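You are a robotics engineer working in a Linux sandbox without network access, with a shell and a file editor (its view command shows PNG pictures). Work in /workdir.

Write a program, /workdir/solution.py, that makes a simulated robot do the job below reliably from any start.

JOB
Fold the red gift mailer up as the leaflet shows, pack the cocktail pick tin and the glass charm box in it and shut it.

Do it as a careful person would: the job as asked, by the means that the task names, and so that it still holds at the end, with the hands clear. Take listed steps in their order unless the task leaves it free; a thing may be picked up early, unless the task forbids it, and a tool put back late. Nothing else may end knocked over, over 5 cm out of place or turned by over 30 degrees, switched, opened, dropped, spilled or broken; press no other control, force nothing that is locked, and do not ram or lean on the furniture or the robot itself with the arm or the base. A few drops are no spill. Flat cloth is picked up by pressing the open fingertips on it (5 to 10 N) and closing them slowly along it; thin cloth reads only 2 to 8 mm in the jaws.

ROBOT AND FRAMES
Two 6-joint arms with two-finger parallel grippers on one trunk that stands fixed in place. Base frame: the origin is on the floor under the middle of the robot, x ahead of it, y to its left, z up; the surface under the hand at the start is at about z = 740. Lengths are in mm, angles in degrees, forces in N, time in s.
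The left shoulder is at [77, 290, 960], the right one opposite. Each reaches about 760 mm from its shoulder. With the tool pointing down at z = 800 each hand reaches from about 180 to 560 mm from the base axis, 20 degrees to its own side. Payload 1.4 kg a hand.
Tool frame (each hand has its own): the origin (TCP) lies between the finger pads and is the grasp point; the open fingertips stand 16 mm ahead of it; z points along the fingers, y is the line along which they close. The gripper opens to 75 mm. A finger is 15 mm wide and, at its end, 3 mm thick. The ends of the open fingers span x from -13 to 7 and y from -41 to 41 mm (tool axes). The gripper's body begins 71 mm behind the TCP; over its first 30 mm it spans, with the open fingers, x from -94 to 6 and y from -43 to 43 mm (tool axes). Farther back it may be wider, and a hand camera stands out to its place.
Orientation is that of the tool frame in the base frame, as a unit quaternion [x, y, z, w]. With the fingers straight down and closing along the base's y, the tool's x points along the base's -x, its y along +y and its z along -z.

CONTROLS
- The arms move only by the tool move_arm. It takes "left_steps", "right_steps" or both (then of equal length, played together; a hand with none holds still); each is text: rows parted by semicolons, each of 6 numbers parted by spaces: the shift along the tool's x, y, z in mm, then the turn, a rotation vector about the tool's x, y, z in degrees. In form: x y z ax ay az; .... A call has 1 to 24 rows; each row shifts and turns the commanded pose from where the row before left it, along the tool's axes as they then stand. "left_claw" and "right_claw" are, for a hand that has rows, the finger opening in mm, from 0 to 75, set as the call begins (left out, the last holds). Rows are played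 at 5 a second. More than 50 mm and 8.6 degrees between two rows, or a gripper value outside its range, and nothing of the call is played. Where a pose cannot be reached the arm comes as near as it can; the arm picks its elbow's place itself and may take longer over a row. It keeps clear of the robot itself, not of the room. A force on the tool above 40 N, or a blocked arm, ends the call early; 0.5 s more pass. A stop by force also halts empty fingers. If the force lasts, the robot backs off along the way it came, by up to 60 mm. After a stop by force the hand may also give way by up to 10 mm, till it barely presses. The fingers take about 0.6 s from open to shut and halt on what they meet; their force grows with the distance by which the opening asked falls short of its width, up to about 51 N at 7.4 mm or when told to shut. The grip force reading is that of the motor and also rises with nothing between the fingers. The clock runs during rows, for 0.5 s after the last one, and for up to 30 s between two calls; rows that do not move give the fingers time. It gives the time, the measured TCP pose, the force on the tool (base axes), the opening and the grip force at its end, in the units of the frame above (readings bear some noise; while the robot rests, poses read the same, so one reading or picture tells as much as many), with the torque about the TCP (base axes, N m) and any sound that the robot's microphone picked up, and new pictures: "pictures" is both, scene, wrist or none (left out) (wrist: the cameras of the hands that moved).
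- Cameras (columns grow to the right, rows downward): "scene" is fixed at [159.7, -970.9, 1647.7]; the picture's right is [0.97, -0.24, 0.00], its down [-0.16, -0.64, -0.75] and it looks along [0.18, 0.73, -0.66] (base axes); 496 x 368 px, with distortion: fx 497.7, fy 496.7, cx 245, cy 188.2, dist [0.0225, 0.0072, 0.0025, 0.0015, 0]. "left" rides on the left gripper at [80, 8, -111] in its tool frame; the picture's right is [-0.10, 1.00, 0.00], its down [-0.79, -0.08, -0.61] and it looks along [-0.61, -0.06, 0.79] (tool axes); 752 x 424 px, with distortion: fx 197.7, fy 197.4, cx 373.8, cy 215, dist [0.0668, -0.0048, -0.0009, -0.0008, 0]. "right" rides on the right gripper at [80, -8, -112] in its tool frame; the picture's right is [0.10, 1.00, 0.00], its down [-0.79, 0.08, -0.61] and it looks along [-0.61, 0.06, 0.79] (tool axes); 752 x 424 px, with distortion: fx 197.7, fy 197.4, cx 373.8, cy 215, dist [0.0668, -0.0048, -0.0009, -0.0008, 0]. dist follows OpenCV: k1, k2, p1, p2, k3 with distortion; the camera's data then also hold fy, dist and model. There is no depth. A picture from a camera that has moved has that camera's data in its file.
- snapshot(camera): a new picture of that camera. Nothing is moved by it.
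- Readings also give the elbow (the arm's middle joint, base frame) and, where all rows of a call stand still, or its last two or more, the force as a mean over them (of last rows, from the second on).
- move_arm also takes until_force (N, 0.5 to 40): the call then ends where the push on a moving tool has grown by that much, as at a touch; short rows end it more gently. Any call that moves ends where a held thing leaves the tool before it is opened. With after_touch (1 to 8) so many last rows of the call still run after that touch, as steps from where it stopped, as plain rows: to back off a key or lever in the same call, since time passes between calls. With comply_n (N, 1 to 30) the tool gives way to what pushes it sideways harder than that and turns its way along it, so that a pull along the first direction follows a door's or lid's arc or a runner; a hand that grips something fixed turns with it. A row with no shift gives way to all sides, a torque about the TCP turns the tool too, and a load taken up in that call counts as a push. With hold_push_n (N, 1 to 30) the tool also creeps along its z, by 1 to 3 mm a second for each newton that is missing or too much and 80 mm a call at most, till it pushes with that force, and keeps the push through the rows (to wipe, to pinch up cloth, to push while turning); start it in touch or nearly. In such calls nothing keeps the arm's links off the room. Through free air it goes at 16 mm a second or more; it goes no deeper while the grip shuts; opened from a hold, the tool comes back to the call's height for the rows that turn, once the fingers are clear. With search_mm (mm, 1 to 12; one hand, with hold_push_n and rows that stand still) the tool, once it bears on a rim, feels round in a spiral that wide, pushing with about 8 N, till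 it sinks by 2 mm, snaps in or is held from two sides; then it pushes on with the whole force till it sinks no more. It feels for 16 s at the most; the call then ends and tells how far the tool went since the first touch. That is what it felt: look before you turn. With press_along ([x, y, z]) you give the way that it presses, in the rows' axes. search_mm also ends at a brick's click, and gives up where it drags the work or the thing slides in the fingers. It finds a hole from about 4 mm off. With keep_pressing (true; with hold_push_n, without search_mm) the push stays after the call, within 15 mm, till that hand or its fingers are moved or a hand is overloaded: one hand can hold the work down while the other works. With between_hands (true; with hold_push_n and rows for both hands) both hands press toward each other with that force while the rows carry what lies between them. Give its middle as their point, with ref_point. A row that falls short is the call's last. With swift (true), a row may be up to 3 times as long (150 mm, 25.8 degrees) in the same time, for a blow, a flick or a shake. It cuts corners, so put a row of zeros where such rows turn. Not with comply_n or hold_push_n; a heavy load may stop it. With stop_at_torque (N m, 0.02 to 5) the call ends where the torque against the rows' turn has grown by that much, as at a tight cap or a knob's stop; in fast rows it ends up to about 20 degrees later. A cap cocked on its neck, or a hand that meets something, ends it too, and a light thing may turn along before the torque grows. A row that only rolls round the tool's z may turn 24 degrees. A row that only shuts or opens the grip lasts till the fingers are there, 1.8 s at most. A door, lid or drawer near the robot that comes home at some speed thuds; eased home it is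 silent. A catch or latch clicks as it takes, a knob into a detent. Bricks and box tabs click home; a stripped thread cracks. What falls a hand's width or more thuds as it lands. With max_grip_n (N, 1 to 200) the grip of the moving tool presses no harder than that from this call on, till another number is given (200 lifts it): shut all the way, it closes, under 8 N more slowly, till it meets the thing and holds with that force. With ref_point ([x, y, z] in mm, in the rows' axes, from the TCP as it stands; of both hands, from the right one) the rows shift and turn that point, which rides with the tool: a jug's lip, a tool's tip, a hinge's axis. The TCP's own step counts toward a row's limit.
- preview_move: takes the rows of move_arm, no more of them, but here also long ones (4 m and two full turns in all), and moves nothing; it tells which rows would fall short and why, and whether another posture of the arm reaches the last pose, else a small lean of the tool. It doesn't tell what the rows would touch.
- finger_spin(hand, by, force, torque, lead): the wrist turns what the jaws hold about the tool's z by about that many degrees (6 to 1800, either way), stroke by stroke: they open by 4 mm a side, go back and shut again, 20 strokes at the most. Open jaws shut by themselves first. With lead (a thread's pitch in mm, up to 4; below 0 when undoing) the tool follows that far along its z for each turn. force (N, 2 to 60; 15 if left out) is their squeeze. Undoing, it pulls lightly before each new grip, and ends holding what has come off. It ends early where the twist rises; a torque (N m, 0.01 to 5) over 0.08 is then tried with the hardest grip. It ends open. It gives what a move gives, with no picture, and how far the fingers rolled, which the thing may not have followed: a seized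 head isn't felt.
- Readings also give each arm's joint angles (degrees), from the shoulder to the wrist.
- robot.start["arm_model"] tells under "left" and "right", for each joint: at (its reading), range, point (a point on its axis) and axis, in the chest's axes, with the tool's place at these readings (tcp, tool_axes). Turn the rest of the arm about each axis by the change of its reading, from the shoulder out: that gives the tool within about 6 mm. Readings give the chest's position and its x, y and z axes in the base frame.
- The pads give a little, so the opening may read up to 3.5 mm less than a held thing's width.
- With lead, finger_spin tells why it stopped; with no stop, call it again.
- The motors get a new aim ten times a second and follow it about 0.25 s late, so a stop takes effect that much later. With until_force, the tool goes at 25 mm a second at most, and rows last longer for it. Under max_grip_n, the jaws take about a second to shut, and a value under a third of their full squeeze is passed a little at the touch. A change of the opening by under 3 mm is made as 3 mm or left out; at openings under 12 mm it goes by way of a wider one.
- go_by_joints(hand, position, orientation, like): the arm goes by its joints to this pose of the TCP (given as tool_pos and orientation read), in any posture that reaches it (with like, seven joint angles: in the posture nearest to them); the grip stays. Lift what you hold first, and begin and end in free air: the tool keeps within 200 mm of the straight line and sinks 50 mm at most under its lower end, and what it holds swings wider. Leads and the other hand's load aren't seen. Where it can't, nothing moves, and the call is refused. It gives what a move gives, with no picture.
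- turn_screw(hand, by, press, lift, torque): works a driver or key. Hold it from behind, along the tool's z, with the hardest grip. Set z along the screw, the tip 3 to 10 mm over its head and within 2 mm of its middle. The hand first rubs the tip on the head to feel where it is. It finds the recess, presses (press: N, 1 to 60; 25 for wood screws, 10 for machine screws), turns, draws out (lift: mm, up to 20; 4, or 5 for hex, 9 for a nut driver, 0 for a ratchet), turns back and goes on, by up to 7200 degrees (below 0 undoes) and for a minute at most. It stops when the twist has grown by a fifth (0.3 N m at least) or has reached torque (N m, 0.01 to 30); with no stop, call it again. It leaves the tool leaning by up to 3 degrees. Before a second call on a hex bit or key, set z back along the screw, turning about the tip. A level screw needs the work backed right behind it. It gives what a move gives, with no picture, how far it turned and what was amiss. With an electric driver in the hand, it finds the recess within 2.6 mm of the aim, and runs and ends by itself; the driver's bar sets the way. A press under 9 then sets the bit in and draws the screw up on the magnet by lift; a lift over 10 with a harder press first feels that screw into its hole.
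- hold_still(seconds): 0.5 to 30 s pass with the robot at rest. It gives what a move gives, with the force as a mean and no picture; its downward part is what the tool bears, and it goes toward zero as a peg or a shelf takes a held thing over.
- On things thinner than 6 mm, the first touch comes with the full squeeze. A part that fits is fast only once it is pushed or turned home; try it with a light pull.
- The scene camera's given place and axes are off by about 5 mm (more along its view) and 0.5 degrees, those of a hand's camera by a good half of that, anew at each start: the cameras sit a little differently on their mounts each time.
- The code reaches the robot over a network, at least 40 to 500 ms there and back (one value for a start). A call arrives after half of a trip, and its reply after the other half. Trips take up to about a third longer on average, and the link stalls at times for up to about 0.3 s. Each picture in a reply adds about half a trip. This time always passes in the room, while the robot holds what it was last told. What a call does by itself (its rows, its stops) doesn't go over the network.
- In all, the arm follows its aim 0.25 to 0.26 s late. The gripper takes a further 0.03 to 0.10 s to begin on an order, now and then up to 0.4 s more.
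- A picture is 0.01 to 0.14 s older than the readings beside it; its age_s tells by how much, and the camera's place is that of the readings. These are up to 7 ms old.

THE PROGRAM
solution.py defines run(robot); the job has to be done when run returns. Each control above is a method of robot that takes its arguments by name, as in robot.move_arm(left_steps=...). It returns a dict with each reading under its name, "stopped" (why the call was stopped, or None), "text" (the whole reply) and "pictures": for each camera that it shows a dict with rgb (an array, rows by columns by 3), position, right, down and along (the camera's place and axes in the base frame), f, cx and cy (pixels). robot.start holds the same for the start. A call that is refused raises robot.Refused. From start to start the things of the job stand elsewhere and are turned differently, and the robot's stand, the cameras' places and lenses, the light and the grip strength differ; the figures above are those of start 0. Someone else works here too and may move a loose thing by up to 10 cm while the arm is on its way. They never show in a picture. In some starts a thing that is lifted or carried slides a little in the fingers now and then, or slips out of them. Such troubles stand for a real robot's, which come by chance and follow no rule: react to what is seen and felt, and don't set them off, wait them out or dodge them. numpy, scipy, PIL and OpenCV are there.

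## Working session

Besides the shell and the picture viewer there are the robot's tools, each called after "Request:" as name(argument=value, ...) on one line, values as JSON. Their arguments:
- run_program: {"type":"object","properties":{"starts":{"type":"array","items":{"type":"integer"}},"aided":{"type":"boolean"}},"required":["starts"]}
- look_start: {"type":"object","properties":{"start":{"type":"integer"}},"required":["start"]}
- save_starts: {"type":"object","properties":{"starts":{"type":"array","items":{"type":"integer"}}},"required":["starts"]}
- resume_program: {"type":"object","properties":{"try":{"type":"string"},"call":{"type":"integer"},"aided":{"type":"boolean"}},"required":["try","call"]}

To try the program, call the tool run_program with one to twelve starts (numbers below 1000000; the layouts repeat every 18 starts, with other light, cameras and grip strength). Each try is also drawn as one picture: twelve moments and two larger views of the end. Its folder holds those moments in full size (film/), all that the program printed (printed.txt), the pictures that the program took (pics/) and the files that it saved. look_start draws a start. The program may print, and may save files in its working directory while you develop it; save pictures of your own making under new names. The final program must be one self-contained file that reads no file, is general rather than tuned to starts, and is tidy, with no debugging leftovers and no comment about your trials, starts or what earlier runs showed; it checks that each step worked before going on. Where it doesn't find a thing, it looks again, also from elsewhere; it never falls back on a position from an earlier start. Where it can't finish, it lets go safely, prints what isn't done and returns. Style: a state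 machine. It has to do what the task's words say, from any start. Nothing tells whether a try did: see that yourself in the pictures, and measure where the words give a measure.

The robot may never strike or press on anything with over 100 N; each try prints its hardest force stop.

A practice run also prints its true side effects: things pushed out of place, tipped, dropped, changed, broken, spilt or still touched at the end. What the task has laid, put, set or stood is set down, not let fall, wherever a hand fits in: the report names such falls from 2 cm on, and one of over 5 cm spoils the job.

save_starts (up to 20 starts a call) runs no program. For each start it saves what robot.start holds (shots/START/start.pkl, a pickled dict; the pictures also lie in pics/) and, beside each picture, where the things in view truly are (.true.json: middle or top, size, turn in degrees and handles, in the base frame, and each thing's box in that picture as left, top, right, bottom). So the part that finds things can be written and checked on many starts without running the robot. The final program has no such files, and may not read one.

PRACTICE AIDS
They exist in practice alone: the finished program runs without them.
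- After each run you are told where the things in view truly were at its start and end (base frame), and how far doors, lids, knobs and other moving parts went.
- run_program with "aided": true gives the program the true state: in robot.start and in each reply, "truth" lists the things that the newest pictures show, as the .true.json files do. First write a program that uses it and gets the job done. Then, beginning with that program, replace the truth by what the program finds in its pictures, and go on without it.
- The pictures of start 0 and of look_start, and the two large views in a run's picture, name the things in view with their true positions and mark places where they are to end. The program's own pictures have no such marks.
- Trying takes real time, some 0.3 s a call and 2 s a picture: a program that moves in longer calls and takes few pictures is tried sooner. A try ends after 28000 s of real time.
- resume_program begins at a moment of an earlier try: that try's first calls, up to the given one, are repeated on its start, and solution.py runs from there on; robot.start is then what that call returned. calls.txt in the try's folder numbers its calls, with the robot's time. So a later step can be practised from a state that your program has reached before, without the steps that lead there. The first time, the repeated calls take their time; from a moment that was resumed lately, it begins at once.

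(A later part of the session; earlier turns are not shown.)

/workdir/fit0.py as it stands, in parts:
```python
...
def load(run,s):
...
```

```bash
cd /workdir; for r in 026 032 033 043 045 046 050; do echo "#### $r"; d=$(ls -d runs/${r}_*); sed -n '/^@guard/,$p' $d/solution.py; cut -c1-200 $d/out.txt | head -60; done
```

```text
#### 026
@guard
def run(b):
    b.load('/workdir/runs/004_start10/s0.pkl')
    b.snap('scene'); drag(b,300,0,-90,tag='drag'); b.dump('s0'); b.p('calls',b.n)
    sg=-1; h,g=HAND[sg],HAND[-sg]; az=270-19*sg; RH=blade(0,0,25,90+90*sg); d=A(*cs(az),0)
    b.go(**{g:b.P([0,-10,30],RH),h:b.P([sg*105,222,50],blade(az,7,10,90-109*sg)),g+'_claw':50,h+'_claw':60},pictures='scene')
    H=press(b,g,(0,-10),RH,op=50)
    for lean,un in ((0,7),(12,7),(25,7),(25,3),(25,14)):
        R=blade(az,un,lean,90-109*sg); y=yo(R,az,60); E=A(sg*108,210,0); z0=low(R)
        b.go(**{h:b.P(E-8*d+20*Z,R,y=y)})
        b.settle(h,E-7*d+(z0+5)*Z,R,y=y,n=1)
        b.go(**{h:b.P(E-6*d+z0*Z,R,-4*Z,y)},lin=3,still=1); z0=b.tip(h,y)[2]; o=f'lean {lean} {un}:'
        for f,fz in ((0,4),(1,3),(2,3),(3,3),(4,3),(5,3),(6,3),(6,1)):
            b.go(**{h:b.P(E+z0*Z,R,f*d-fz*Z,y)},lin=3); t=b.tip(h,y); o+=' (%.1f %.1f)'%((t-E)@d,t[2])
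        b.p(o,b.ang(),b.mp())
        if un==7: b.snap(h)
        b.go(**{h:[b.P(b.tip(h,y)-2*d,R,y=y),b.P(E-8*d+20*Z,R,y=y)]})
16 drag l [-130.2  -13.9    3.9] e[ 0.4 -0.7 -0.2] Fi[-0.1  0.1  0. ] r [126.4 -17.3   6.3] e[0.7 1.2 0.3] Fi[-0.1 -0.2  0. ]  M(0 7 2 y1 t0)
17 drag l [-130.7  -14.2    4. ] e[-0.1 -1.  -0.1] Fi[-0.1  0.2  0. ] r [125.9 -17.8   6.4] e[0.1 0.7 0.4] Fi[-0.2 -0.3  0. ]  M(0 13 2 y3 t0)
18 drag l [-129.5  -14.1    4.3] e[ 1.1 -0.8  0.2] Fi[-0.3  0.3  0. ] r [126.7 -21.7   7. ] e[ 0.9 -3.3  1. ] Fi[-0.2  0.2  0. ]  M(0 17 2 y3 t0)
dragged [316.   0. 740.] -87.0
calls 19
  LIMIT left [ 19.3  82.5   9.8  88.1  77.2 -44.2] 0.7
  LIMIT left [ 22.4  78.3  19.7  84.3  80.9 -42.5] 0.0
  LIMIT left [ 24.6  80.9  21.4  85.9  84.2 -40.7] 0.0
lean 0 7: (-4.0 3.3) (-3.2 3.4) (-1.0 3.5) (-0.1 3.3) (10.3 3.7) (12.8 3.9) (23.3 3.9) (33.2 5.3)  M(0 0 1 y0 t0)
  LIMIT left [ 23.7  80.3  21.4  85.   84.2 -41.5] 0.0
lean 12 7: (-5.3 1.6) (-4.9 1.6) (-2.1 1.0) (-1.3 1.5) (-0.7 1.7) (-0.3 1.6) (0.4 0.9) (0.4 1.3)  M(0 0 1 y0 t0)
lean 25 7: (-2.0 4.3) (-1.4 4.2) (-0.5 4.0) (-0.3 4.3) (3.3 4.3) (7.4 4.3) (12.5 4.3) (18.5 5.1)  M(0 0 1 y0 t0)
lean 25 3: (-3.1 1.7) (-2.5 1.7) (-1.8 1.6) (-1.5 1.8) (-0.4 1.5) (0.5 1.4) (1.1 0.8) (1.0 1.2)  M(0 0 1 y0 t0)
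lean 25 14: (-5.6 2.2) (-5.1 2.2) (-3.9 2.4) (-1.8 2.3) (-0.6 1.7) (-0.0 1.7) (0.3 2.3) (0.5 2.4)  M(0 0 1 y0 t0)
#### 032
@guard
def run(b):
    b.load('/workdir/runs/031_start10/s1.pkl'); b.snap('scene')
    sg=-1; h,g=HAND[sg],HAND[-sg]; az=270-19*sg; R=blade(az,10,20,90-109*sg); d=A(*cs(az),0); y=yo(R,az,60)
    b.go(**{h:[b.P([sg*125,215,120],R,y=y),b.P([sg*108,232,40],R,y=y),b.P([sg*106,228,9],R,y=y)]}); b.show('behind',y=y)
    f=fold(b,h,A(sg*104,56.5,-10),(0,1,0),Z,156,(8,14,20,26,32,40,48,56,64,72,80),R,1.5,y,f=1.5,tag='bw',give=(.5,0))
    b.snap(h)
    f=fold(b,h,A(sg*104,56.5,-10),(0,1,0),Z,156,(72,64,56,48,40,30),R,0,y,f=f,tag='bw',give=(.5,0))
39 behind | l [-104.4  226.9    8.2] e[ 1.5 -1.2 -0.9] F[ 0.2 -0.5 -1.3] | r [ -8.1 -43.9   8.6] e[-1.7 -1.9 -0.9] F[  1.6  -1.  -25.3] | bw=6 llw=0 l=2 M(-1 1 1 -87 0)
40 bw 8: 8 r-0.8 x-1.8 f1.8 bw=7 llw=0 l=2 M(0 0 1 y0 t0)
41 bw 14: 13 r-2.0 x-2.8 f2.4 bw=11 llw=1 l=4 M(0 0 1 y0 t0)
42 bw 20: 20 r-2.4 x-2.7 f2.1 bw=17 llw=4 l=7 M(0 0 1 y0 t0)
43 bw 26: 25 r-2.9 x-3.2 f2.6 bw=20 llw=5 l=8 M(0 0 1 y0 t0)
44 bw 32: 31 r-3.8 x-3.5 f2.9 bw=25 llw=7 l=10 M(0 0 1 y0 t0)
45 bw 40: 40 r-4.9 x-3.6 f2.7 bw=31 llw=9 l=13 M(0 0 1 y0 t0)
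46 bw 48: 48 r-6.1 x-4.2 f2.7 bw=38 llw=10 l=14 M(0 0 1 y0 t0)
47 bw 56: 56 r-7.4 x-4.1 f2.6 bw=46 llw=12 l=14 M(0 0 1 y0 t0)
48 bw 64: 64 r-8.8 x-3.7 f2.4 bw=55 llw=14 l=13 tf=-1 M(0 0 1 y0 t0)
49 bw 72: 72 r-8.8 x-4.4 f2.4 bw=63 llw=15 l=11 tf=0 M(0 0 1 y0 t0)
50 bw 80: 82 r-12.5 x-4.4 f1.8 bw=75 llw=13 l=12 tf=0 M(0 0 1 y0 t0)
52 bw 72: 74 r-6.4 x-4.6 f1.0 bw=68 llw=10 l=10 tf=0 M(0 0 1 y0 t0)
53 bw 64: 65 r-6.2 x-3.6 f0.7 bw=60 llw=9 l=9 tf=0 M(0 0 1 y0 t0)
54 bw 56: 56 r-5.5 x-3.3 f0.7 bw=52 llw=7 l=8 tf=0 M(0 0 1 y0 t0)
55 bw 48: 48 r-3.6 x-3.5 f0.8 bw=45 llw=6 l=6 tf=0 M(0 0 1 y0 t0)
56 bw 40: 40 r-3.0 x-2.8 f0.7 bw=38 llw=5 l=5 tf=0 M(0 0 1 y0 t0)
57 bw 30: 30 r-3.0 x-1.8 f0.6 bw=31 llw=4 l=4 tf=0 M(0 0 1 y0 t0)
#### 033
@guard
def run(b):
    b.load('/workdir/runs/032_start10/s1.pkl'); b.snap('scene')
    sg=-1; h,g=HAND[sg],HAND[-sg]; az=270-19*sg; R=blade(az,10,20,90-109*sg); y=yo(R,az,60)
    b.go(**{h:[b.P([sg*125,210,110],R,y=y),b.P([sg*190,150,110],R,y=y),b.P([sg*190,20,80],blade(0,0,15,180))]}); lift(b,g)
    b.go(**{g:b.P([125,-10,40],blade(0,0,15,0))}); b.show('clear'); b.truth_pose()
    drag(b,355,0,-90); b.dump('s0'); b.p('calls',b.n)
    sg=1; h,g=HAND[sg],HAND[-sg]; R=blade(260,5,30,-10); y=yo(R,270,50); RH=blade(0,0,35,180)
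    b.go(left=b.P([-198,10,30],RH),right=[b.P([190,60,90],R,y=y),b.P([170,205,80],R,y=y),b.P([102,205,72],R,y=y)],left_claw=50,right_claw=50,pictures='scene')
    H=press(b,g,(-198,10),RH,N=25,op=50,z=6); b.show('hold')
    f=fold(b,h,A(100,56.5,-20),(0,1,0),Z,156,(40,50,60,70,80,90),R,1,y,(g,H),f=.5,tag='bw',give=(.5,0))
    f=fold(b,h,A(100,56.5,0),(0,1,0),Z,136,(100,110,120,130,140,150,158,165),R,0,y,(g,H),f=f,tag='bw',give=(.5,0))
    b.snap('scene')
    f=fold(b,h,A(100,56.5,0),(0,1,0),Z,136,(150,130,110,90,75),R,0,y,(g,H),f=1,tag='bw',give=(.5,0))
    b.go(right=b.P(b.tip(h,y)+A(70,0,20),R,y=y)); b.show('rest')
    for i in range(3): b.call('hold_still',seconds=10); b.p(b.ang())
61 clear | l [-189.3   20.5   80.4] e[0.7 0.5 0.4] F[ 0.1  0.5 -1.7] | r [124.9 -12.4  39.5] e[-0.1 -2.4 -0.5] F[0.8 0.1 1.3] | bw=30 M(-1 0 1 -87 0)
dragged [351.   0. 740.] -90.0
calls 68
72 hold | l [-201.2    4.2    4.4] e[-1.5 -0.2 -1.1] F[ -0.2   0.  -23.6] | r [ 94.2 182.   73.7] e[-3.3  2.5 -0.5] F[-0.1  0.2 -1.1] | bw=28 llw=4 l=3 tf=0 M(0 0 2 -90 0)
73 bw 40: 39 r-0.1 x+1.1 f1.2 bw=36 llw=4 l=4 tf=0 M(0 0 2 y0 t0)
74 bw 50: 49 r-5.4 x+1.2 f1.5 bw=46 l=6 tf=0 M(0 0 2 y0 t0)
75 bw 60: 61 r-8.8 x+3.4 f1.0 bw=56 l=7 rlw=3 tf=-1 M(0 0 2 y0 t0)
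76 bw 70: 69 r-6.2 x+1.0 f1.3 bw=63 lfe=0 low=0 l=7 rlw=5 tf=-3 M(0 0 3 y0 t1)
77 bw 80: 78 r-3.6 x-0.6 f1.9 bw=71 lfe=1 low=1 l=7 rlw=7 tf=-5 M(0 0 4 y0 t1)
78 bw 90: 92 r-7.8 x+2.2 f1.3 lfe=1 llw=4 l=9 rlw=7 tf=0 M(0 0 2 y0 t0)
79 bw 100: 100 r-2.3 x+0.4 f1.2 lfe=1 llw=4 low=1 l=9 rlw=7 tf=0 M(0 0 4 y0 t1)
80 bw 110: 108 r-3.0 x+0.7 f1.6 lfe=1 llw=4 low=1 l=9 rlw=8 tf=0 M(0 0 3 y0 t1)
81 bw 120: 116 r-2.3 x-0.7 f2.6 lfe=1 llw=4 low=1 l=6 rlw=15 tf=-4 M(0 0 4 y0 t1)
82 bw 130: 130 r-1.3 x+5.8 f2.7 lfe=1 llw=4 l=3 rlw=28 tf=-7 M(0 0 2 y0 t0)
83 bw 140: 143 r+3.2 x+7.6 f0.4 lfe=1 llw=4 l=9 rlw=28 M(0 0 2 y0 t0)
84 bw 150: 150 r+1.5 x+6.9 f0.4 lbe=-1 lfe=1 llw=4 l=15 rlw=33 M(0 0 2 y0 t0)
85 bw 158: 158 r-0.4 x+5.4 f1.1 lbe=-4 llw=4 l=24 rlw=37 M(0 0 2 y0 t0)
86 bw 165: 164 r-4.0 x+4.4 f2.7 lbe=-7 llw=4 l=33 rlw=40 M(0 0 2 y0 t0)
88 bw 150: 152 r+0.5 x+7.0 f-1.0 lbe=-4 lfe=1 llw=4 l=20 rlw=30 M(0 0 2 y0 t0)
89 bw 130: 128 r-1.6 x+0.9 f0.1 lbe=-1 lfe=1 llw=4 low=0 l=18 rbe=-1 rlw=18 M(0 0 3 y0 t1)
90 bw 110: 110 r-2.0 x+2.7 f-0.0 lbe=-1 lfe=1 llw=4 l=17 rbe=-1 rlw=18 M(0 0 2 y0 t1)
91 bw 90: 92 r-0.8 x+3.2 f-0.5 bw=96 lbe=-1 lfe=1 llw=4 l=16 rbe=-1 rlw=18 M(0 0 2 y0 t0)
92 bw 75: 78 r+3.8 x+3.1 f-1.5 bw=80 lbe=-1 lfe=1 llw=4 l=23 rbe=-1 rlw=12 tf=5 M(0 0 1 y0 t0)
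93 rest | l [-201.2    4.2    4.7] e[-0.  -0.   0.3] F[  0.8   0.3 -24.8] | r [168.1  58.1 158.2] e[-0.5 -1.7 -0.9] F[ 0.4 -0.2  1.7] | lbe=-1 lfe=1 llw=4 l=13 rbe=-1 rlw=13 tf=1 M(0 0 2 -90 0)
lbe=-1 lfe=1 llw=4 l=13 rbe=-1 rlw=13 tf=1
lbe=-1 lfe=1 llw=4 l=13 rbe=-1 rlw=13 tf=1
lbe=-1 lfe=1 llw=4 l=13 rbe=-1 rlw=13 tf=1
#### 043
@guard
def run(b):
    b.load('/workdir/runs/033_start10/s0.pkl'); b.snap('scene')
    backwall2(b); go23(b)
85 bw 132: 129 r-2.7 x-0.2 f1.7 bw=130 llw=4 l=6 rlw=1 M(0 -1 2 y0 t0)
86 bw 139: 134 r-5.2 x-0.7 f3.0 bw=135 lbe=-1 llw=4 l=6 rbe=-1 rlw=1 M(0 -1 2 y0 t0)
held [56.7 -4.9 53.7] bw=143 l=8 lbe=-15 llw=5 rbe=-15 rlw=1
rest 84.9 bw=143? l=5 llw=5 rlw=2
dragged [392.   0. 740.] -90.0
calls 98 bw=81 l=4 llw=5 rlw=1
99 rock | l [-41.5  61.3 161.3] e[-1.5 -0.7 -1.7] F[ 0.4  1.  -1.8] | bw=81 lbe=-1 lfe=0 llw=4 l=4 rbe=-1 rlw=1 tf=0 M(0 0 2 -90 0)
100 rock | l [-40.3  80.6 154.2] e[-0.3  0.6 -1.8] F[ 0.8  1.9 -2. ] | bw=76 lbe=-1 lfe=0 llw=4 l=4 rbe=-1 rlw=1 tf=0 M(0 0 1 -90 0)
101 rock | l [-41.9  97.7 142.6] e[-1.9 -2.3 -3.4] F[ 0.7  1.5 -1.7] | bw=71 lbe=-1 lfe=0 llw=4 l=4 rbe=-1 rlw=1 tf=0 M(0 0 3 -90 1)
102 rock | l [-41.5 121.  129.3] e[-1.5 -1.  -2.7] F[ 0.7  1.7 -1.9] | bw=70 lbe=-1 lfe=0 llw=4 l=4 rbe=-1 rlw=1 tf=0 M(0 1 13 -90 11)
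104 rock | l [-41.5 121.  129.3] e[-1.5 -1.  -2.7] F[ 0.7  1.7 -1.9] | bw=70 lbe=-1 lfe=0 llw=4 l=4 rbe=-1 rlw=1 tf=0 M(0 1 13 -90 11)
#### 045
@guard
def run(b):
    b.load('/workdir/runs/043_start10/s0.pkl'); b.snap('scene'); go24(b)
100 rock | l [-41.7 143.1 101.5] e[-1.7  0.1 -2.5] F[ 0.7  1.3 -1.8] | bw=70 lbe=-1 lfe=0 llw=4 l=4 rlw=1 tf=0 M(1 6 26 -90 25)
103 straddle | r [ 45.5 -70.5  43.8] e[ 3.5 -2.  -2.9] F[-0.9  2.7 -4.4] | bw=70 lbe=-1 lfe=0 llw=4 l=4 rlw=1 tf=0 M(1 6 26 -90 25)
claw stopped stopped in row 2 (right hand): the held thing left the tool; the commanded pose is now the measured one
104 near | r [ 42.1 -66.8  46.6] e[ 0.1  1.8 -0. ] F[ 0.4 -0.4  0.2] | bw=66 fw=11 lbe=-1 lfe=0 llw=4 l=3 rlw=1 tf=0 M(-1 7 22 -91 21)
105 let | r [ 42.  -66.5  46.8] e[0.  2.  0.2] F[ 0.3 -0.3 -0.3] | bw=66 fw=11 lfe=0 llw=4 rbe=-1 M(-1 7 22 -91 21)
106 pinch | r [ 40.6 -63.1  49.4] e[-1.4  5.4  2.7] F[ 0.3 -0.7 -1.1] | bw=66 fw=40 lfe=0 llw=4 rbe=-1 row=0 M(-2 2 18 -91 17)
2.3 31.3
108 down | r [ 38.7 -59.3  34. ] e[-3.3  4.1  1.2] F[ 0.2 -0.2 -5.3] | bw=66 fw=59 lbe=-1 lfe=0 llw=4 rbe=-1 row=0 M(-4 4 10 -90 8)
109 down | r [ 38.8 -58.2  19.2] e[-3.2  1.1 -4.6] F[ 1.3 -1.1 -3.3] | bw=66 fw=80 lbe=-1 lfe=0 llw=4 rbe=-1 row=0 M(-4 3 2 -90 1)
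110 down | r [ 39.3 -55.5  17.4] e[-2.7 -0.1 -2.6] F[ 0.9 -0.4 -7.4] | bw=66 fw=92 lbe=-1 lfe=0 llw=4 l=3 rbe=-1 row=0 M(-4 2 1 -90 0)
#### 046
@guard
def run(b):
    b.load('/workdir/runs/045_start10/s1.pkl'); b.snap('scene'); b.truth_pose(); go25(b); b.p('calls',b.n)
115 open | r [ 41.7 -56.1  20.6] e[-1.4  1.5 -0.1] F[0.6 0.1 1.8] | bw=68 fw=47 lbe=-1 lfe=0 llw=4 rbe=-1 M(-1 16 3 -88 1)
116 tilt | r [ 44.1 -99.1  27.8] e[-3.9  0.7  0.9] F[ 2.  -2.5  5. ] | bw=68 fw=46 lbe=-1 lfe=0 llw=4 rbe=-1 M(-1 17 1 -88 0)
120 hold | l [-51.  -10.5   6.3] e[0.5 0.5 0.7] F[ -0.5  -0.6 -17.9] | bw=68 fw=46 lbe=-1 lfe=0 llw=4 l=3 M(-1 17 1 -88 0)
121 fw 55: 75 r+2.7 x+8.0 f1.3 bw=68 fw=62 lbe=-1 lfe=0 llw=4 rbe=-1 M(-1 17 1 y2 t0)
122 fw 75: 80 r+4.4 x+6.3 f0.3 bw=68 fw=66 lbe=-1 lfe=0 llw=4 rbe=-1 M(-1 17 1 y2 t0)
123 fw 90: 84 r-2.2 x+3.2 f2.1 bw=68 fw=67 lbe=-1 lfe=0 llw=4 rbe=-1 M(-1 17 1 y2 t0)
124 fw 105: 99 r-2.5 x+2.0 f4.9 bw=68 fw=81 lbe=-1 lfe=0 l=3 rbe=-1 M(-1 17 1 y2 t0)
125 fw 120: 117 r-1.1 x+1.4 f6.6 bw=68 fw=95 lbe=-1 lfe=0 l=3 rbe=-1 M(-3 20 1 y4 t0)
126 fw 132: 130 r-6.4 x-0.9 f7.9 bw=69 fw=95 lbe=-1 lfe=0 rbe=-1 rlw=1 M(-5 23 1 y7 t0)
press [ 56.2 -28.9  21.5] fw=74 bw=69 l=4? llw=5? rlw=1? M(-8 27 1 y9 t0)
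held [ 56.3 -28.3  21.2] fw=73 bw=69 l=4? llw=5? rlw=1? M(-8 28 1 y10 t0)
press [ 61.1 -26.8  17.7] fw=70 bw=69 l=4? llw=5? rlw=1? M(-8 28 1 y10 t0)
held [ 61.3 -26.1  17.7] fw=70 bw=69 l=4? llw=5? rlw=1? M(-8 29 1 y10 t0)
rest fw=50 bw=69 l=4 llw=4 rlw=1? M(-8 29 1 y10 t0)
rest fw=50 bw=69 l=4 llw=4 rlw=1? M(-9 28 1 y10 t0)
calls 134
#### 050
@guard
def run(b):
    b.load('/workdir/runs/049_start10/s1.pkl'); b.snap('scene'); b.truth_pose(); go27(b); b.p('calls',b.n)
143 bw 76: 76 r-0.0 x-0.1 f0.5 bw=77 lbe=0 lfe=-1 llw=4 l=3 rbe=0 rlw=1 tf=0 M(0 0 2 y0 t0)
144 bw 91: 91 r-1.2 x-2.0 f0.5 bw=90 lbe=0 lfe=-1 llw=4 l=3 rbe=0 rlw=1 tf=0 M(0 0 2 y0 t0)
145 bw 95: 95 r-0.6 x-2.0 f0.7 bw=93 lbe=0 lfe=-1 llw=4 l=4 rbe=0 rlw=1 tf=0 M(0 0 2 y0 t0)
rest fw=84? bw=85 l=4 llw=4 rlw=1 M(0 0 2 y0 t0)
rest fw=84? bw=85 l=4 llw=4 rlw=1 M(0 0 2 y0 t0)
148 bw 84: 85 r-2.1 x-1.0 f0.5 bw=84 lbe=0 lfe=-1 llw=4 l=4 rbe=0 rlw=1 tf=0 M(0 0 2 y0 t0)
149 bw 99: 100 r-0.7 x-1.5 f0.6 lbe=0 lfe=-1 llw=4 l=4 rbe=0 rfe=-1 rlw=1 tf=0 M(0 0 2 y0 t0)
150 bw 110: 111 r+0.1 x-1.4 f0.7 lbe=0 lfe=-1 llw=4 l=4 rbe=0 rfe=-1 rlw=1 tf=0 M(0 0 2 y0 t0)
rest fw=84? bw=85 l=5 llw=4 rlw=1 M(0 0 2 y0 t0)
rest fw=84? bw=85 l=5 llw=4 rlw=1 M(0 0 2 y0 t0)
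153 bw 84: 85 r-0.7 x-2.1 f0.4 bw=84 lbe=0 lfe=-1 llw=4 l=4 rbe=0 rlw=1 tf=0 M(0 0 2 y0 t0)
154 bw 99: 100 r+1.0 x+0.2 f0.7 lbe=0 lfe=-1 llw=4 l=4 rbe=0 rfe=-1 rlw=1 tf=0 M(0 0 2 y0 t0)
155 bw 114: 115 r-0.2 x-1.3 f1.0 lbe=0 lfe=-1 llw=4 l=5 rbe=0 rfe=-1 rlw=1 tf=0 M(0 0 2 y0 t0)
156 bw 125: 125 r+0.8 x-1.2 f1.1 lbe=0 lfe=-1 llw=4 l=5 rbe=0 rfe=-1 rlw=1 tf=0 M(0 0 2 y0 t0)
rest fw=84? bw=85 l=5 llw=4 rlw=1 M(0 0 2 y0 t0)
rest fw=84? bw=85 l=5 llw=4 rlw=1 M(0 0 2 y0 t0)
calls 158
```

```bash
cd /workdir; ls start0 start0/pics; python3 -c "
import pickle,numpy as np
np.set_printoptions(precision=0,suppress=True,linewidth=200)
for i,l in enumerate(pickle.load(open('lay.pkl','rb'))): print(i,l)
s=pickle.load(open('shots/10/start.pkl','rb')); print(s.keys()); print(s['pictures']['scene'].keys())
"; cat shots/10/pics/*scene*.true.json | head -c 3000; ls runs/077_start10; cat runs/077_start10/calls.txt | tail -5 | cut -c1-200
```

```text
start0:
pics

start0/pics:
000_left.json
000_left.png
000_right.json
000_right.png
000_scene.json
000_scene.png
0 (328.0, -20.0, -52.0, (361.0, 320.0, -172.0), (355.0, -288.0, -124.0))
1 (310.0, 40.0, -70.0, (410.0, 389.0, 1.0), (392.0, -275.0, -96.0))
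2 (342.0, 15.0, -93.0, (411.0, 360.0, 155.0), (402.0, -323.0, 70.0))
3 (371.0, 92.0, -125.0, (424.0, 456.0, -92.0), (438.0, -262.0, -17.0))
4 (353.0, -81.0, -123.0, (463.0, 204.0, -164.0), (432.0, -363.0, 69.0))
5 (307.0, 21.0, -86.0, (403.0, 249.0, 23.0), (314.0, -351.0, -1.0))
6 (286.0, -88.0, -60.0, (405.0, 275.0, -53.0), (350.0, -388.0, -126.0))
7 (379.0, 107.0, -51.0, (495.0, 467.0, 14.0), (486.0, -268.0, -95.0))
8 (391.0, 191.0, -121.0, (486.0, 500.0, -88.0), (456.0, -222.0, 85.0))
9 (267.0, 127.0, -71.0, (376.0, 374.0, -24.0), (388.0, -214.0, -150.0))
10 (364.0, 6.0, -83.0, (413.0, 258.0, -40.0), (423.0, -311.0, -116.0))
11 (343.0, 128.0, -99.0, (380.0, 416.0, -87.0), (363.0, -256.0, -132.0))
12 (269.0, -42.0, -63.0, (361.0, 263.0, 87.0), (351.0, -399.0, 68.0))
13 (347.0, -16.0, -71.0, (508.0, 275.0, 148.0), (484.0, -308.0, 47.0))
14 (326.0, -2.0, -113.0, (409.0, 259.0, 137.0), (404.0, -378.0, -154.0))
15 (293.0, 103.0, -89.0, (357.0, 416.0, -106.0), (399.0, -287.0, 176.0))
16 (373.0, -68.0, -86.0, (479.0, 395.0, -172.0), (507.0, -287.0, -13.0))
17 (268.0, 10.0, -76.0, (365.0, 291.0, 25.0), (370.0, -314.0, -113.0))
dict_keys(['stopped', 'text', 'clock', 'left_tool_pos', 'left_orientation', 'left_ft_force', 'left_moment', 'left_opening', 'left_finger_force', 'left_joint angles', 'left_elbow', 'right_tool_pos', 'right_orientation', 'right_ft_force', 'right_moment', 'right_opening', 'right_finger_force', 'right_joint angles', 'right_elbow', 'chest position', 'chest axes', 'pictures', 'arm_model'])
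dict_keys(['position', 'right', 'down', 'along', 'f', 'cx', 'cy', 'fy', 'dist', 'model', 'age_s', 'rgb'])
{"time_s": 0.0, "things": [{"name": "red gift mailer", "centre": [364.0, 6.0, 741.0], "size": [186.0, 113.0, 3.0], "yaw": -83.0, "tilt": 0, "foot_top_z": [740.0, 743.0], "box": [210, 159, 260, 215]}, {"name": "cocktail pick tin", "centre": [413.0, 258.0, 749.0], "size": [115.0, 42.0, 18.0], "yaw": -40.0, "tilt": 0, "foot_top_z": [740.0, 758.0], "box": [196, 122, 227, 132]}, {"name": "red gift mailer inside", "top": [368.0, 6.0, 743.0], "size": [142.0, 86.0], "yaw": -83.0}, {"name": "glass charm box", "centre": [423.0, -311.0, 750.0], "size": [85.0, 52.0, 20.0], "yaw": -116.0, "tilt": 0, "foot_top_z": [740.0, 760.0], "box": [294, 239, 314, 266]}, {"name": "red gift mailer left wall top", "centre": [344.0, 165.0, 741.0], "moves": "turns", "axis": [0.99, 0.13, 0.0], "pivot": [345.0, 161.0, 741.0], "now": 0.0, "shut_open": [90.0, 0.0], "box": [199, 145, 221, 165]}, {"name": "red gift mailer left inner wall", "centre": [340.0, 199.0, 741.0], "handles": [[337.0, 222.0, 741.0]], "moves": "turns", "axis": [0.99, 0.13, 0.0], "pivot": [344.0, 168.0, 741.0], "now": 0.0, "shut_open": [90.0, 0.0], "box": [189, 137, 221, 163]}, {"name": "red gift mailer right front ear", "centre": [293.0, -119.0, 741.0], "handles": [[299.0, -138.0, 741.0]], "moves": "turns", "axis": [-0.99, -0.13, 0.0], "pivot": [288.0, -94.0, 741.0], "now": -0.0, "shut_open": [90.0, 0.0], "box": [230, 217, 244, 234]}, {"name": "red gift mailer left outer wall", "centre": [349.0, 130.0, 741.0], "moves": "turns", "axis": [0.99, 0.13, 0.0], "pivot": [353.0, 99.0, 741.0], "now": -0.0, "shut_open": [90.0, 0.0], "box": [199, 146, 234, 178]}, {"name": "red gift mailer right outer wall", "centre": [380.0, -118.0, 741.0],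 "moves": "turns", "axis": [-0.99, -0.13, 0.0], "pivot": [376.0, -87.0, 741.0], "now": -0.0, "shut_open": [90.0, 0.0]}, {"name": "red gift mailer right wall top", "centre": [384.0, -153.0, 741.0], "moves": "turns", "axis": [-0.99, -0.13, 0.0], "pivot": [384.0, -149.0, 741.0], "now": 0.0, "shut_open": [90.0, 0.0]}, {"name": "red gift mailer right inner wall", "centre": [389.0, -187.0, 741.0], "handles": [[392.0, -210.0, 741.0]], "moves": "turns", "axis": [-0.99, -0.13, 0.0], "pivot": [385.0, -156.0, 741.0], "now": 0.0, "shut_open": [90.0, 0.0], "box": [269, 229, 287, 243]}, {"name": "red gift mailer left back ear", "centre": [436.0, 131.0, 741.0], "handles": [[430.0, 150.0, 741.0]], "moves": "turns", "axis": [0.99, 0.13, 0.0], "pivot": [441.0, 106.0, 741.0], "now": 0.0, "shut_open": [90.0, 0.0], "box": [226, 141, 247, 158]}, {"name": "red gift mailer left front ear", "centre": [264.0, 109.0, 741.0], "handles": [[265.0, 129.0, 741.0]], "moves": "turns", "axis": [0.99, 0.13, 0.0], "pivot": [265.0, 84.0, 741.0], "now": -0.0, "shut_open": [90.0, 0.0], "box": [192, 170, 210, 189]}, {"name": "red gift mailer front wall", "centre": [277.0, -5.0, 741.0], "moves": "turns", "axis": [-0.13, 0.99, 0.0], "pivot": [308.0, -1.0, 741.0], "now": 0.0, "shut_open": [90.0, 0.0], "box": [198, 178, 243, 227calls.txt
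film
film.png
log.pkl
out.txt
pics
printed.txt
s0.pkl
s1.pkl
solution.py
444 801.6 s move_arm
445 804.2 s move_arm
446 814.8 s hold_still
447 814.9 s snapshot
448 815.0 s snapshot
```

View /workdir/start0/pics/000_scene.png

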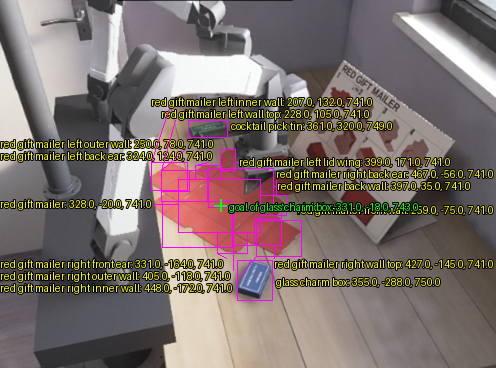

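```bash
cd /workdir; for r in 061 062 063 064 065; do echo "#### $r"; d=$(ls -d runs/${r}_*); sed -n '/^def go3/,$p' $d/solution.py | cut -c1-220; cut -c1-170 $d/out.txt | sed -E 's/ ?(llw|rlw|tf)=-?[0-9]+\??//g' | grep -v "roll 1[357]0\|roll 2[02]\| ow [135]" | head -34; done
```

```text
#### 061
279 roll 110 [-4.1 -0.8  3.2] [ 0.3  0.3 -0.5] 65.9 bw=81 fw=89 lbe=80 lfe=86 low=0 rbe=90 rfe=90 riw=13 row=90 rwt=17 M(0 0 2 y0 t0)
283 roll 190 [ 3.8  0.  -0.5] [ 0.6  0.4 -0.8] 62.0 bw=82 fw=89 lbe=80 lfe=86 low=0 rbe=89 rfe=90 riw=33 row=90 rwt=72 M(0 0 1 y0 t0)
286 roll 235 [1.1 2.9 0.8] [ 1.   0.1 -0.9] 34.3 bw=83 fw=89 lbe=80 lfe=86 low=0 rbe=89 rfe=89 riw=59 row=90 rwt=88 M(0 1 1 y0 t0)
287 roll 250 [0.8 3.3 0.8] [ 0.9 -0.2 -0.8] 26.9 bw=84 fw=89 lbe=80 lfe=86 low=0 rbe=89 rfe=89 riw=71 row=89 rwt=89 M(0 1 2 y0 t0)
288 lock [83.8  2.6 20.7] 22.6 bw=84 fw=89 lbe=80 lfe=86 low=0 rbe=89 rfe=89 riw=76 row=89 rwt=88 M(0 1 1 y0 t0)
289 grip 15 [83.8  2.6 20.7] 22.2 10.5 bw=84 fw=89 lbe=80 lfe=86 low=0 rbe=89 rfe=89 riw=76 row=89 rwt=87 M(0 1 1 y0 t0) []
290 grip 20 [84.   2.7 20.7] 21.4 15.8 bw=84 fw=89 lbe=80 lfe=86 low=0 rbe=89 rfe=89 riw=81 row=90 rwt=83 M(0 1 1 y0 t0) []
291 grip 26 [89.6  2.9 20.7] 9.0 21.8 bw=84 fw=89 lbe=80 lfe=86 low=0 rbe=89 rfe=89 riw=110 row=90 rwt=69 M(0 1 2 y1 t0) []
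292 grip 33 [89.7  2.8 20.5] 8.6 33.9 bw=84 fw=89 lbe=80 lfe=86 low=0 rbe=89 rfe=89 riw=110 row=90 rwt=69 M(-1 1 2 y1 t0) []
293 grip 40 [89.7  2.8 20.5] 8.6 34.6 bw=84 fw=89 lbe=80 lfe=86 low=0 rbe=89 rfe=89 riw=110 row=90 rwt=69 M(-1 1 2 y1 t0) []
294 grip 51 [89.7  2.8 20.5] 8.6 59.0 bw=84 fw=89 lbe=80 lfe=86 low=0 rbe=89 rfe=89 riw=110 row=90 rwt=69 M(-1 1 2 y1 t0) []
bw=84 fw=89 lbe=80 lfe=86 low=0 rbe=89 rfe=89 riw=95 row=88 rwt=69
rest bw=83 fw=89 lbe=80 lfe=86 low=0 rbe=81 rfe=86 riw=64 row=51 rwt=50 M(0 1 2 y0 t0)
calls 298
#### 062
def go36(b,sg=1):
    h,g=HAND[sg],HAND[-sg]; k='lr'[sg>0]; az=90+90*sg; U=A(sg,0,0); R=lambda un,le=24:blade(az,un,le,270); b.Fi[h]=np.zeros(3)
    for ps,r,un,op,f in ((110,39,30,66,2),(130,38,28,66,2),(150,38,25,66,2),(170,38,22,66,2),(190,39,19,62,2),(205,40,16,54,2),(220,40,13,44,2),(235,41,9,35,2),(250,41,5,26,2)):
        c,s=cs(ps); n=s*U-c*Z; p=A(sg*np.interp(ps,[90,200],[92,87.5]),0,66)+r*(c*U+s*Z)+3*n; y=-yo(R(un),az,op); b.exp(**{k+'wt':min(90,ps-90),k+'iw':max(0,ps-180)})
        tr(b,{h:W(p,R(un),A(0,0,-f*n[2]) if ps>180 else -f*n,y)},keep=True,cap=4,gain=.6,lin=6,still=1,**{h+'_claw':op})
    b.go(**{h:b.P([sg*89,0,24],R(0)),h+'_claw':0},lin=3,still=6,max_grip_n=40); b.p(b.n,'lock',b.tip(h),b.last[h+'_opening'],fa(b),b.mp())
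    b.dump('s0'); b.p('calls',b.n)
    def pr(t): b.p(b.n,t,b.tip(h),b.last[h+'_opening'],b.last[h+'_finger_force'],fa(b),b.mp(),snd(b))
    for F in (10,4,2):
        claw(b,h,0,n=6,max_grip_n=F); pr('grip %d'%F)
    claw(b,h,0,n=6,max_grip_n=4)
    for F in (4,8,12):
        b.go(**{h:b.P(b.tip(h),R(0),-F*Z)},still=3); pr('push %d'%F)
        if b.tip(h)[2]<12: break
    b.go(**{h:b.P(b.tip(h),R(0))})
    for le in (30,35,40,45):
        p=b.tip(h); b.go(**{h:b.P([90,20,10],R(0,le),-4*Z)},lin=4,still=3); pr('lean %d'%le)
    b.snap(h); b.go(**{h:b.P(b.tip(h),R(0,45),-18*Z)},still=3); pr('palm')
    b.go(**{h:b.P(b.tip(h),R(0,45))})
    claw(b,h,30,max_grip_n=200); b.p(b.ang()); b.go(**{h:[b.P([sg*90,-20,80],R(0)),b.P([sg*150,-30,110],R(0))]},lin=12); b.snap(h); b.p('rest',b.ang(),b.mp())
@guard
def run(b):
    b.load('/workdir/runs/060_start10/s0.pkl'); b.snap('scene'); b.truth_pose()
    go36(b); b.p('calls',b.n)
288 lock [85.3  2.2 28.2] 19.5 84.1 89.4 87.8 76.7 M(0 1 2 y0 t0)
calls 288
289 grip 10 [85.4  2.3 28.4] 19.9 13.0 84.1 89.3 87.3 77.4 M(0 1 1 y0 t0) []
290 grip 4 [85.5  2.3 28.4] 20.3 7.6 84.1 89.3 87.3 77.5 M(0 1 1 y0 t0) []
291 grip 2 [85.6  2.3 28.4] 20.3 6.1 84.1 89.2 87.3 77.6 M(0 1 1 y0 t0) []
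293 push 4 [84.5  2.8 28.7] 20.3 6.8 83.8 89.3 86.7 78.2 M(0 1 1 y0 t0) []
294 push 8 [83.7  3.1 28.7] 20.3 7.0 83.8 89.4 86.4 78.5 M(0 1 1 y0 t0) []
295 push 12 [82.7  3.3 28.6] 20.3 7.7 83.8 89.6 85.6 79.4 M(0 1 1 y0 t0) []
297 lean 30 [86.5 11.5 11.9] 21.4 4.8 83.8 89.0 81.1 86.9 M(0 1 1 y0 t0) []
298 lean 35 [84.2 11.9  9.7] 21.4 4.2 83.8 89.0 80.0 88.6 M(0 1 1 y0 t0) []
299 lean 40 [83.9 11.9 12.3] 21.4 3.8 83.7 89.1 79.9 88.7 M(0 1 3 y0 t2) []
300 lean 45 [84.1 18.  17.9] 21.1 1.7 83.6 89.1 80.0 88.6 M(0 1 3 y0 t2) []
302 palm [79.9 18.  18.2] 20.3 6.2 83.6 89.4 78.8 89.9 M(0 0 2 y0 t1) []
bw=83 fw=90 lbe=80 lfe=86 low=0 l=4 rbe=89 rfe=89 riw=83 row=90 rwt=75
rest bw=81 fw=89 lbe=80 lfe=86 rbe=80 rfe=86 riw=53 row=51 rwt=50 M(0 0 2 y0 t0)
calls 306
#### 063
def go36(b,sg=1):
    h,g=HAND[sg],HAND[-sg]; k='lr'[sg>0]; az=90+90*sg; U=A(sg,0,0); R=lambda un,le=24:blade(az,un,le,270); b.Fi[h]=np.zeros(3)
    def pr(t): b.p(b.n,t,b.tip(h),b.last[h+'_opening'],b.last[h+'_finger_force'],fa(b),b.mp(),snd(b))
    for ps,r,un,op,f in ((110,39,30,66,2),(130,38,28,66,2),(150,38,25,66,2),(170,38,22,66,2),(190,39,19,62,2),(205,42,16,54,2),(220,46,13,46,2),(235,50,9,38,2),(250,54,5,29,2)):
        c,s=cs(ps); n=s*U-c*Z; p=A(sg*np.interp(ps,[90,200],[92,87.5]),np.interp(ps,[190,250],[0,8]),66)+r*(c*U+s*Z)+3*n; Ra=R(un,np.interp(ps,[190,250],[24,30])); y=-yo(Ra,az,op); b.exp(**{k+'wt':min(90,ps-90),k+'iw':ma
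        tr(b,{h:W(p,Ra,A(0,0,-f*n[2]) if ps>180 else -f*n,y)},keep=True,cap=4,gain=.6,lin=6,still=1,**{h+'_claw':op})
    pr('rolled')
    b.go(**{h:b.P([sg*89,8,13],R(0,30)),h+'_claw':0},lin=3,still=6,max_grip_n=200); pr('lock')
    b.dump('s0'); b.p('calls',b.n)
    for F in (10,3):
        claw(b,h,0,n=6,max_grip_n=F); pr('grip %d'%F)
    for F in (6,12):
        b.go(**{h:b.P(b.tip(h),R(0,30),-F*Z)},still=3); pr('push %d'%F)
        if b.tip(h)[2]<8: break
    b.go(**{h:b.P(b.tip(h),R(0,30))})
    for le in (35,40):
        b.go(**{h:b.P([89,20,10],R(0,le),-4*Z)},lin=4,still=3); pr('lean %d'%le)
    for F in (10,20): b.go(**{h:b.P(b.tip(h),R(0,42),-F*Z)},still=3); pr('palm')
    for o in (12,15,18,30):
        claw(b,h,o,max_grip_n=200); pr('open')
    b.go(**{h:b.P(b.tip(h),R(0,42))}); pr('eased')
    b.go(**{h:[b.P([sg*90,-20,80],R(0)),b.P([sg*150,-30,110],R(0))]},lin=12); b.snap(h); b.p('rest',b.ang(),b.mp())
@guard
def run(b):
    b.load('/workdir/runs/060_start10/s0.pkl'); b.snap('scene'); b.truth_pose()
    go36(b); b.p('calls',b.n)
287 rolled [81.   8.6 14.2] 28.9 0.7 84.1 89.9 90.0 70.7 tab (65.6 4.5) M(0 1 2 y0 t0) []
288 lock [90.6  8.  13.9] 8.6 59.4 84.0 90.0 77.6 102.8 tab (87.1 2.3) M(0 1 2 y0 t0) []
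calls 288
289 grip 10 [90.6  8.  13.8] 9.0 12.7 84.0 90.0 77.7 102.6 tab (87.0 2.3) M(0 1 2 y0 t0) []
290 grip 3 [90.5  8.  13.7] 9.4 7.1 84.0 90.0 77.7 102.6 tab (87.0 2.3) M(0 1 2 y0 t0) []
291 push 6 [89.5  9.  13.7] 9.4 7.0 84.0 89.8 77.8 102.5 tab (87.0 2.3) M(0 1 1 y0 t0) []
   >> ['heard: click, click']
292 push 12 [88.5  7.7  8.6] 9.4 4.9 87.0 90.0 80.6 99.7 tab (86.9 2.0) M(0 1 1 y0 t0) ['heard: click, click']
294 lean 35 [90.   8.2  8.6] 9.4 4.5 87.7 90.3 80.6 99.7 tab (86.9 1.9) M(0 1 1 y0 t0) []
295 lean 40 [89.5  8.9 10.8] 9.4 4.9 87.8 90.0 80.6 99.7 tab (86.9 2.0) M(0 1 2 y0 t1) []
296 palm [87.2  8.9 14.7] 9.4 4.6 87.9 89.6 83.5 96.9 tab (87.0 1.7) M(0 1 5 y0 t3) []
297 palm [86.   6.8 13.2] 9.4 4.9 87.9 89.6 83.7 96.6 tab (86.9 1.6) M(0 1 5 y0 t3) []
298 open [85.4  4.9 12.5] 12.5 0.3 88.0 90.4 86.3 93.0 tab (85.7 1.2) M(0 1 4 y0 t3) []
299 open [84.7  4.9 12.5] 15.2 0.0 88.0 89.6 87.0 92.3 tab (85.7 1.3) M(0 0 4 y0 t2) []
300 open [83.2  4.  12.3] 18.3 0.2 88.0 89.6 87.2 92.2 tab (85.8 1.2) M(0 0 4 y0 t2) []
301 open [79.3  2.3 12.1] 30.0 0.1 88.0 89.5 87.4 91.9 tab (85.7 1.2) M(0 0 4 y0 t2) []
302 eased [80.8  0.8 14.2] 30.4 0.7 88.1 89.6 87.5 91.9 tab (85.8 1.2) M(0 0 3 y0 t2) []
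rest bw=88 fw=90 lbe=80 lfe=86 low=0 rbe=89 rfe=89 riw=92 row=89 rwt=87 M(0 0 3 y0 t1)
calls 304
#### 064
def go38(b):
    letwall(b,'left'); b.snap('scene'); b.truth_pose(); side(b,-1); roll(b,-1); letwall(b,'right'); b.snap('scene'); b.p(allang(b),b.mp())
@guard
def run(b):
    b.load('/workdir/runs/063_start10/s1.pkl'); b.snap('scene'); b.truth_pose()
    go38(b); b.p('calls',b.n)
pinch [ 53.4 -60.4  34.7] 2.3 bw=88 fw=89 l=4 rbe=89 rfe=89 riw=92 row=89 rwt=87 M(0 2 7 y0 t5)
lifted [ 58.3 -51.   72.6] bw=88 fw=89 l=4 rbe=89 rfe=89 riw=92 row=89 rwt=87 M(4 5 35 y0 t5)
under [-212.4  -26.4    5.8] bw=88 fw=89 lfe=86 rbe=89 rfe=89 riw=92 row=89 rwt=87 M(4 5 35 y0 t5)
down [ 57.6 -58.   34.4] bw=88 fw=91 lbe=80 lfe=86 liw=3 low=7 lwt=4 l=4 row=89 rwt=87 M(7 1 2 y-1 t0)
327 ow 70 bw=88 fw=91 lbe=86 lfe=88 liw=7 low=61 lwt=8 l=4 row=89 rwt=87 M(0 1 1 y0 t0)
328 ow 90 bw=88 fw=90 lbe=86 lfe=87 liw=10 low=59 lwt=10 l=2 row=89 rwt=87 M(6 6 1 y-4 t0)
calls 328
329 roll 110 [-147.3   21.9   83.8] 64.7 0.0 87.7 57.3 12.7 12.5 tab (137.9 123.5) M(18 9 1 y-6 t0)
333 roll 190 [-75.6  -4.2  51.1] 62.0 0.6 87.8 84.7 93.6 11.2 tab (29.8 53.7) M(18 7 1 y-4 t0)
336 roll 235 [-72.9   3.8  26.9] 38.2 0.6 87.9 89.0 98.0 57.6 tab (60.5 6.1) M(18 7 2 y-4 t0)
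337 roll 250 [-71.7   4.3  24.9] 29.2 1.0 87.9 89.1 98.0 63.0 tab (66.0 3.8) M(18 7 2 y-4 t0)
338 lock [-69.    2.2  24.6] 21.1 58.8 88.0 89.1 94.8 67.4 tab (67.2 3.7) M(16 7 1 y-4 t0)
339 eased [-70.6   3.3  25. ] 21.8 7.0 88.0 89.1 93.9 68.5 tab (67.4 3.8) M(16 7 1 y-4 t0)
340 push 6 [-67.5   3.1  25.8] 22.6 6.4 88.0 89.1 93.8 68.7 tab (67.5 3.7) M(16 7 1 y-4 t0)
341 push 10 [-66.7   3.5  26.1] 22.6 7.1 88.0 89.1 93.7 68.8 tab (67.5 3.8) M(16 7 1 y-4 t0)
342 push 14 [-66.1   3.6  23.1] 24.2 6.9 88.0 89.3 92.9 69.6 tab (67.5 3.8) M(16 7 1 y-4 t0)
343 push 18 [-64.6   2.4  14.6] 26.9 7.9 88.0 89.2 92.1 70.9 tab (68.0 3.7) M(16 7 1 y-4 t0)
rest bw=88 fw=90 lfe=87 liw=40 low=50 lwt=54 rbe=89 riw=92 row=89 rwt=87 M(16 6 2 y-4 t0)
fw=91 bw=88? l=3? lfe=87 lbe=85 low=50 lwt=55 liw=41 rfe=90? rbe=90 row=90 rwt=87 riw=92 M(13 1 1 y0 t0)
calls 351
#### 065
def go38(b):
    letwall(b,'left'); b.snap('scene'); b.truth_pose(); side(b,-1); roll(b,-1); letwall(b,'right'); b.snap('scene'); b.p(allang(b),b.mp())
@guard
def run(b):
    b.load('/workdir/runs/063_start10/s1.pkl'); b.snap('scene'); b.truth_pose()
    go38(b); b.p('calls',b.n)
pinch [ 51.7 -61.7  32.6] 2.3 bw=88 fw=90 lbe=80 lfe=86 l=4 rbe=89 riw=92 row=89 rwt=87 M(0 -2 2 y0 t1)
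back bw=85 fw=90 lbe=80 lfe=86 l=-4 rbe=89 riw=92 row=89 rwt=87 M(0 -2 1 y0 t0)
rest bw=87 fw=90 lfe=86 rbe=89 riw=92 row=89 rwt=87 M(0 -2 1 y0 t0)
lifted [ 51.  -51.9  67. ] bw=87 fw=90 lfe=86 rbe=89 riw=92 row=89 rwt=87 M(-3 3 31 y0 t4)
under [-212.5  -22.9    6.2] bw=87 fw=90 lfe=86 rbe=89 riw=92 row=89 rwt=87 M(0 3 31 y-1 t5)
down [ 51.5 -58.4  31.2] bw=88 fw=91 lbe=80 lfe=86 liw=4 low=9 lwt=5 rbe=89 riw=92 row=89 rwt=87 M(2 2 1 y-1 t0)
331 ow 70 bw=88 fw=91 lbe=87 lfe=88 liw=6 low=68 lwt=7 rbe=89 riw=92 row=89 rwt=87 M(0 0 1 y0 t0)
332 ow 90 bw=88 fw=91 lbe=89 lfe=89 liw=6 low=87 lwt=6 rbe=89 riw=92 row=89 rwt=87 M(0 0 1 y0 t0)
333 roll 110 [-104.2    2.2   88.4] 65.5 0.1 88.0 90.4 15.1 12.8 tab (61.0 126.6) M(0 0 1 y0 t0)
337 roll 190 [-82.4   0.6  49.3] 62.0 0.6 88.0 89.2 93.3 10.9 tab (25.7 49.3) M(0 0 1 y0 t0)
340 roll 235 [-76.4  -2.   23.3] 39.4 0.1 88.0 88.8 98.0 47.2 tab (50.6 12.1) M(0 0 1 y0 t0)
341 roll 250 [-80.9  -2.   14.2] 27.3 0.5 88.0 89.1 98.1 62.7 tab (65.8 3.9) M(0 0 1 y-1 t0)
342 lock [-89.3  -2.7  13.9] 8.6 35.6 87.6 89.9 73.3 106.9 tab (87.0 2.8) M(0 1 1 y-1 t0)
343 eased [-89.3  -2.7  13.9] 8.6 35.7 87.6 89.9 73.3 106.9 tab (87.0 2.8) M(0 1 1 y-1 t0)
344 push 6 [-89.1  -2.   14.2] 8.6 35.2 87.7 90.2 74.3 105.9 tab (87.0 2.7) M(0 1 1 y-1 t0)
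345 push 10 [-88.6  -1.5  14.5] 8.6 35.4 87.7 90.3 74.5 105.7 tab (87.0 2.6) M(0 1 1 y-1 t0)
346 push 14 [-88.1  -0.8  14.7] 8.6 35.3 87.7 90.3 74.6 105.6 tab (87.0 2.6) M(0 1 1 y-1 t0)
347 push 18 [-88.   -0.7  14.9] 8.6 35.6 87.7 90.3 75.0 105.2 tab (86.9 2.6) M(0 1 1 y-1 t0)
rest bw=87 fw=91 lbe=89 lfe=89 liw=101 low=89 lwt=78 rbe=89 riw=92 row=89 rwt=87 M(0 1 2 y-1 t0)
fw=91 bw=88? lfe=90 lbe=90 low=90 lwt=78 liw=101 rfe=90? rbe=90 row=90 rwt=87 riw=92 M(0 1 1 y-1 t0)
calls 355
```

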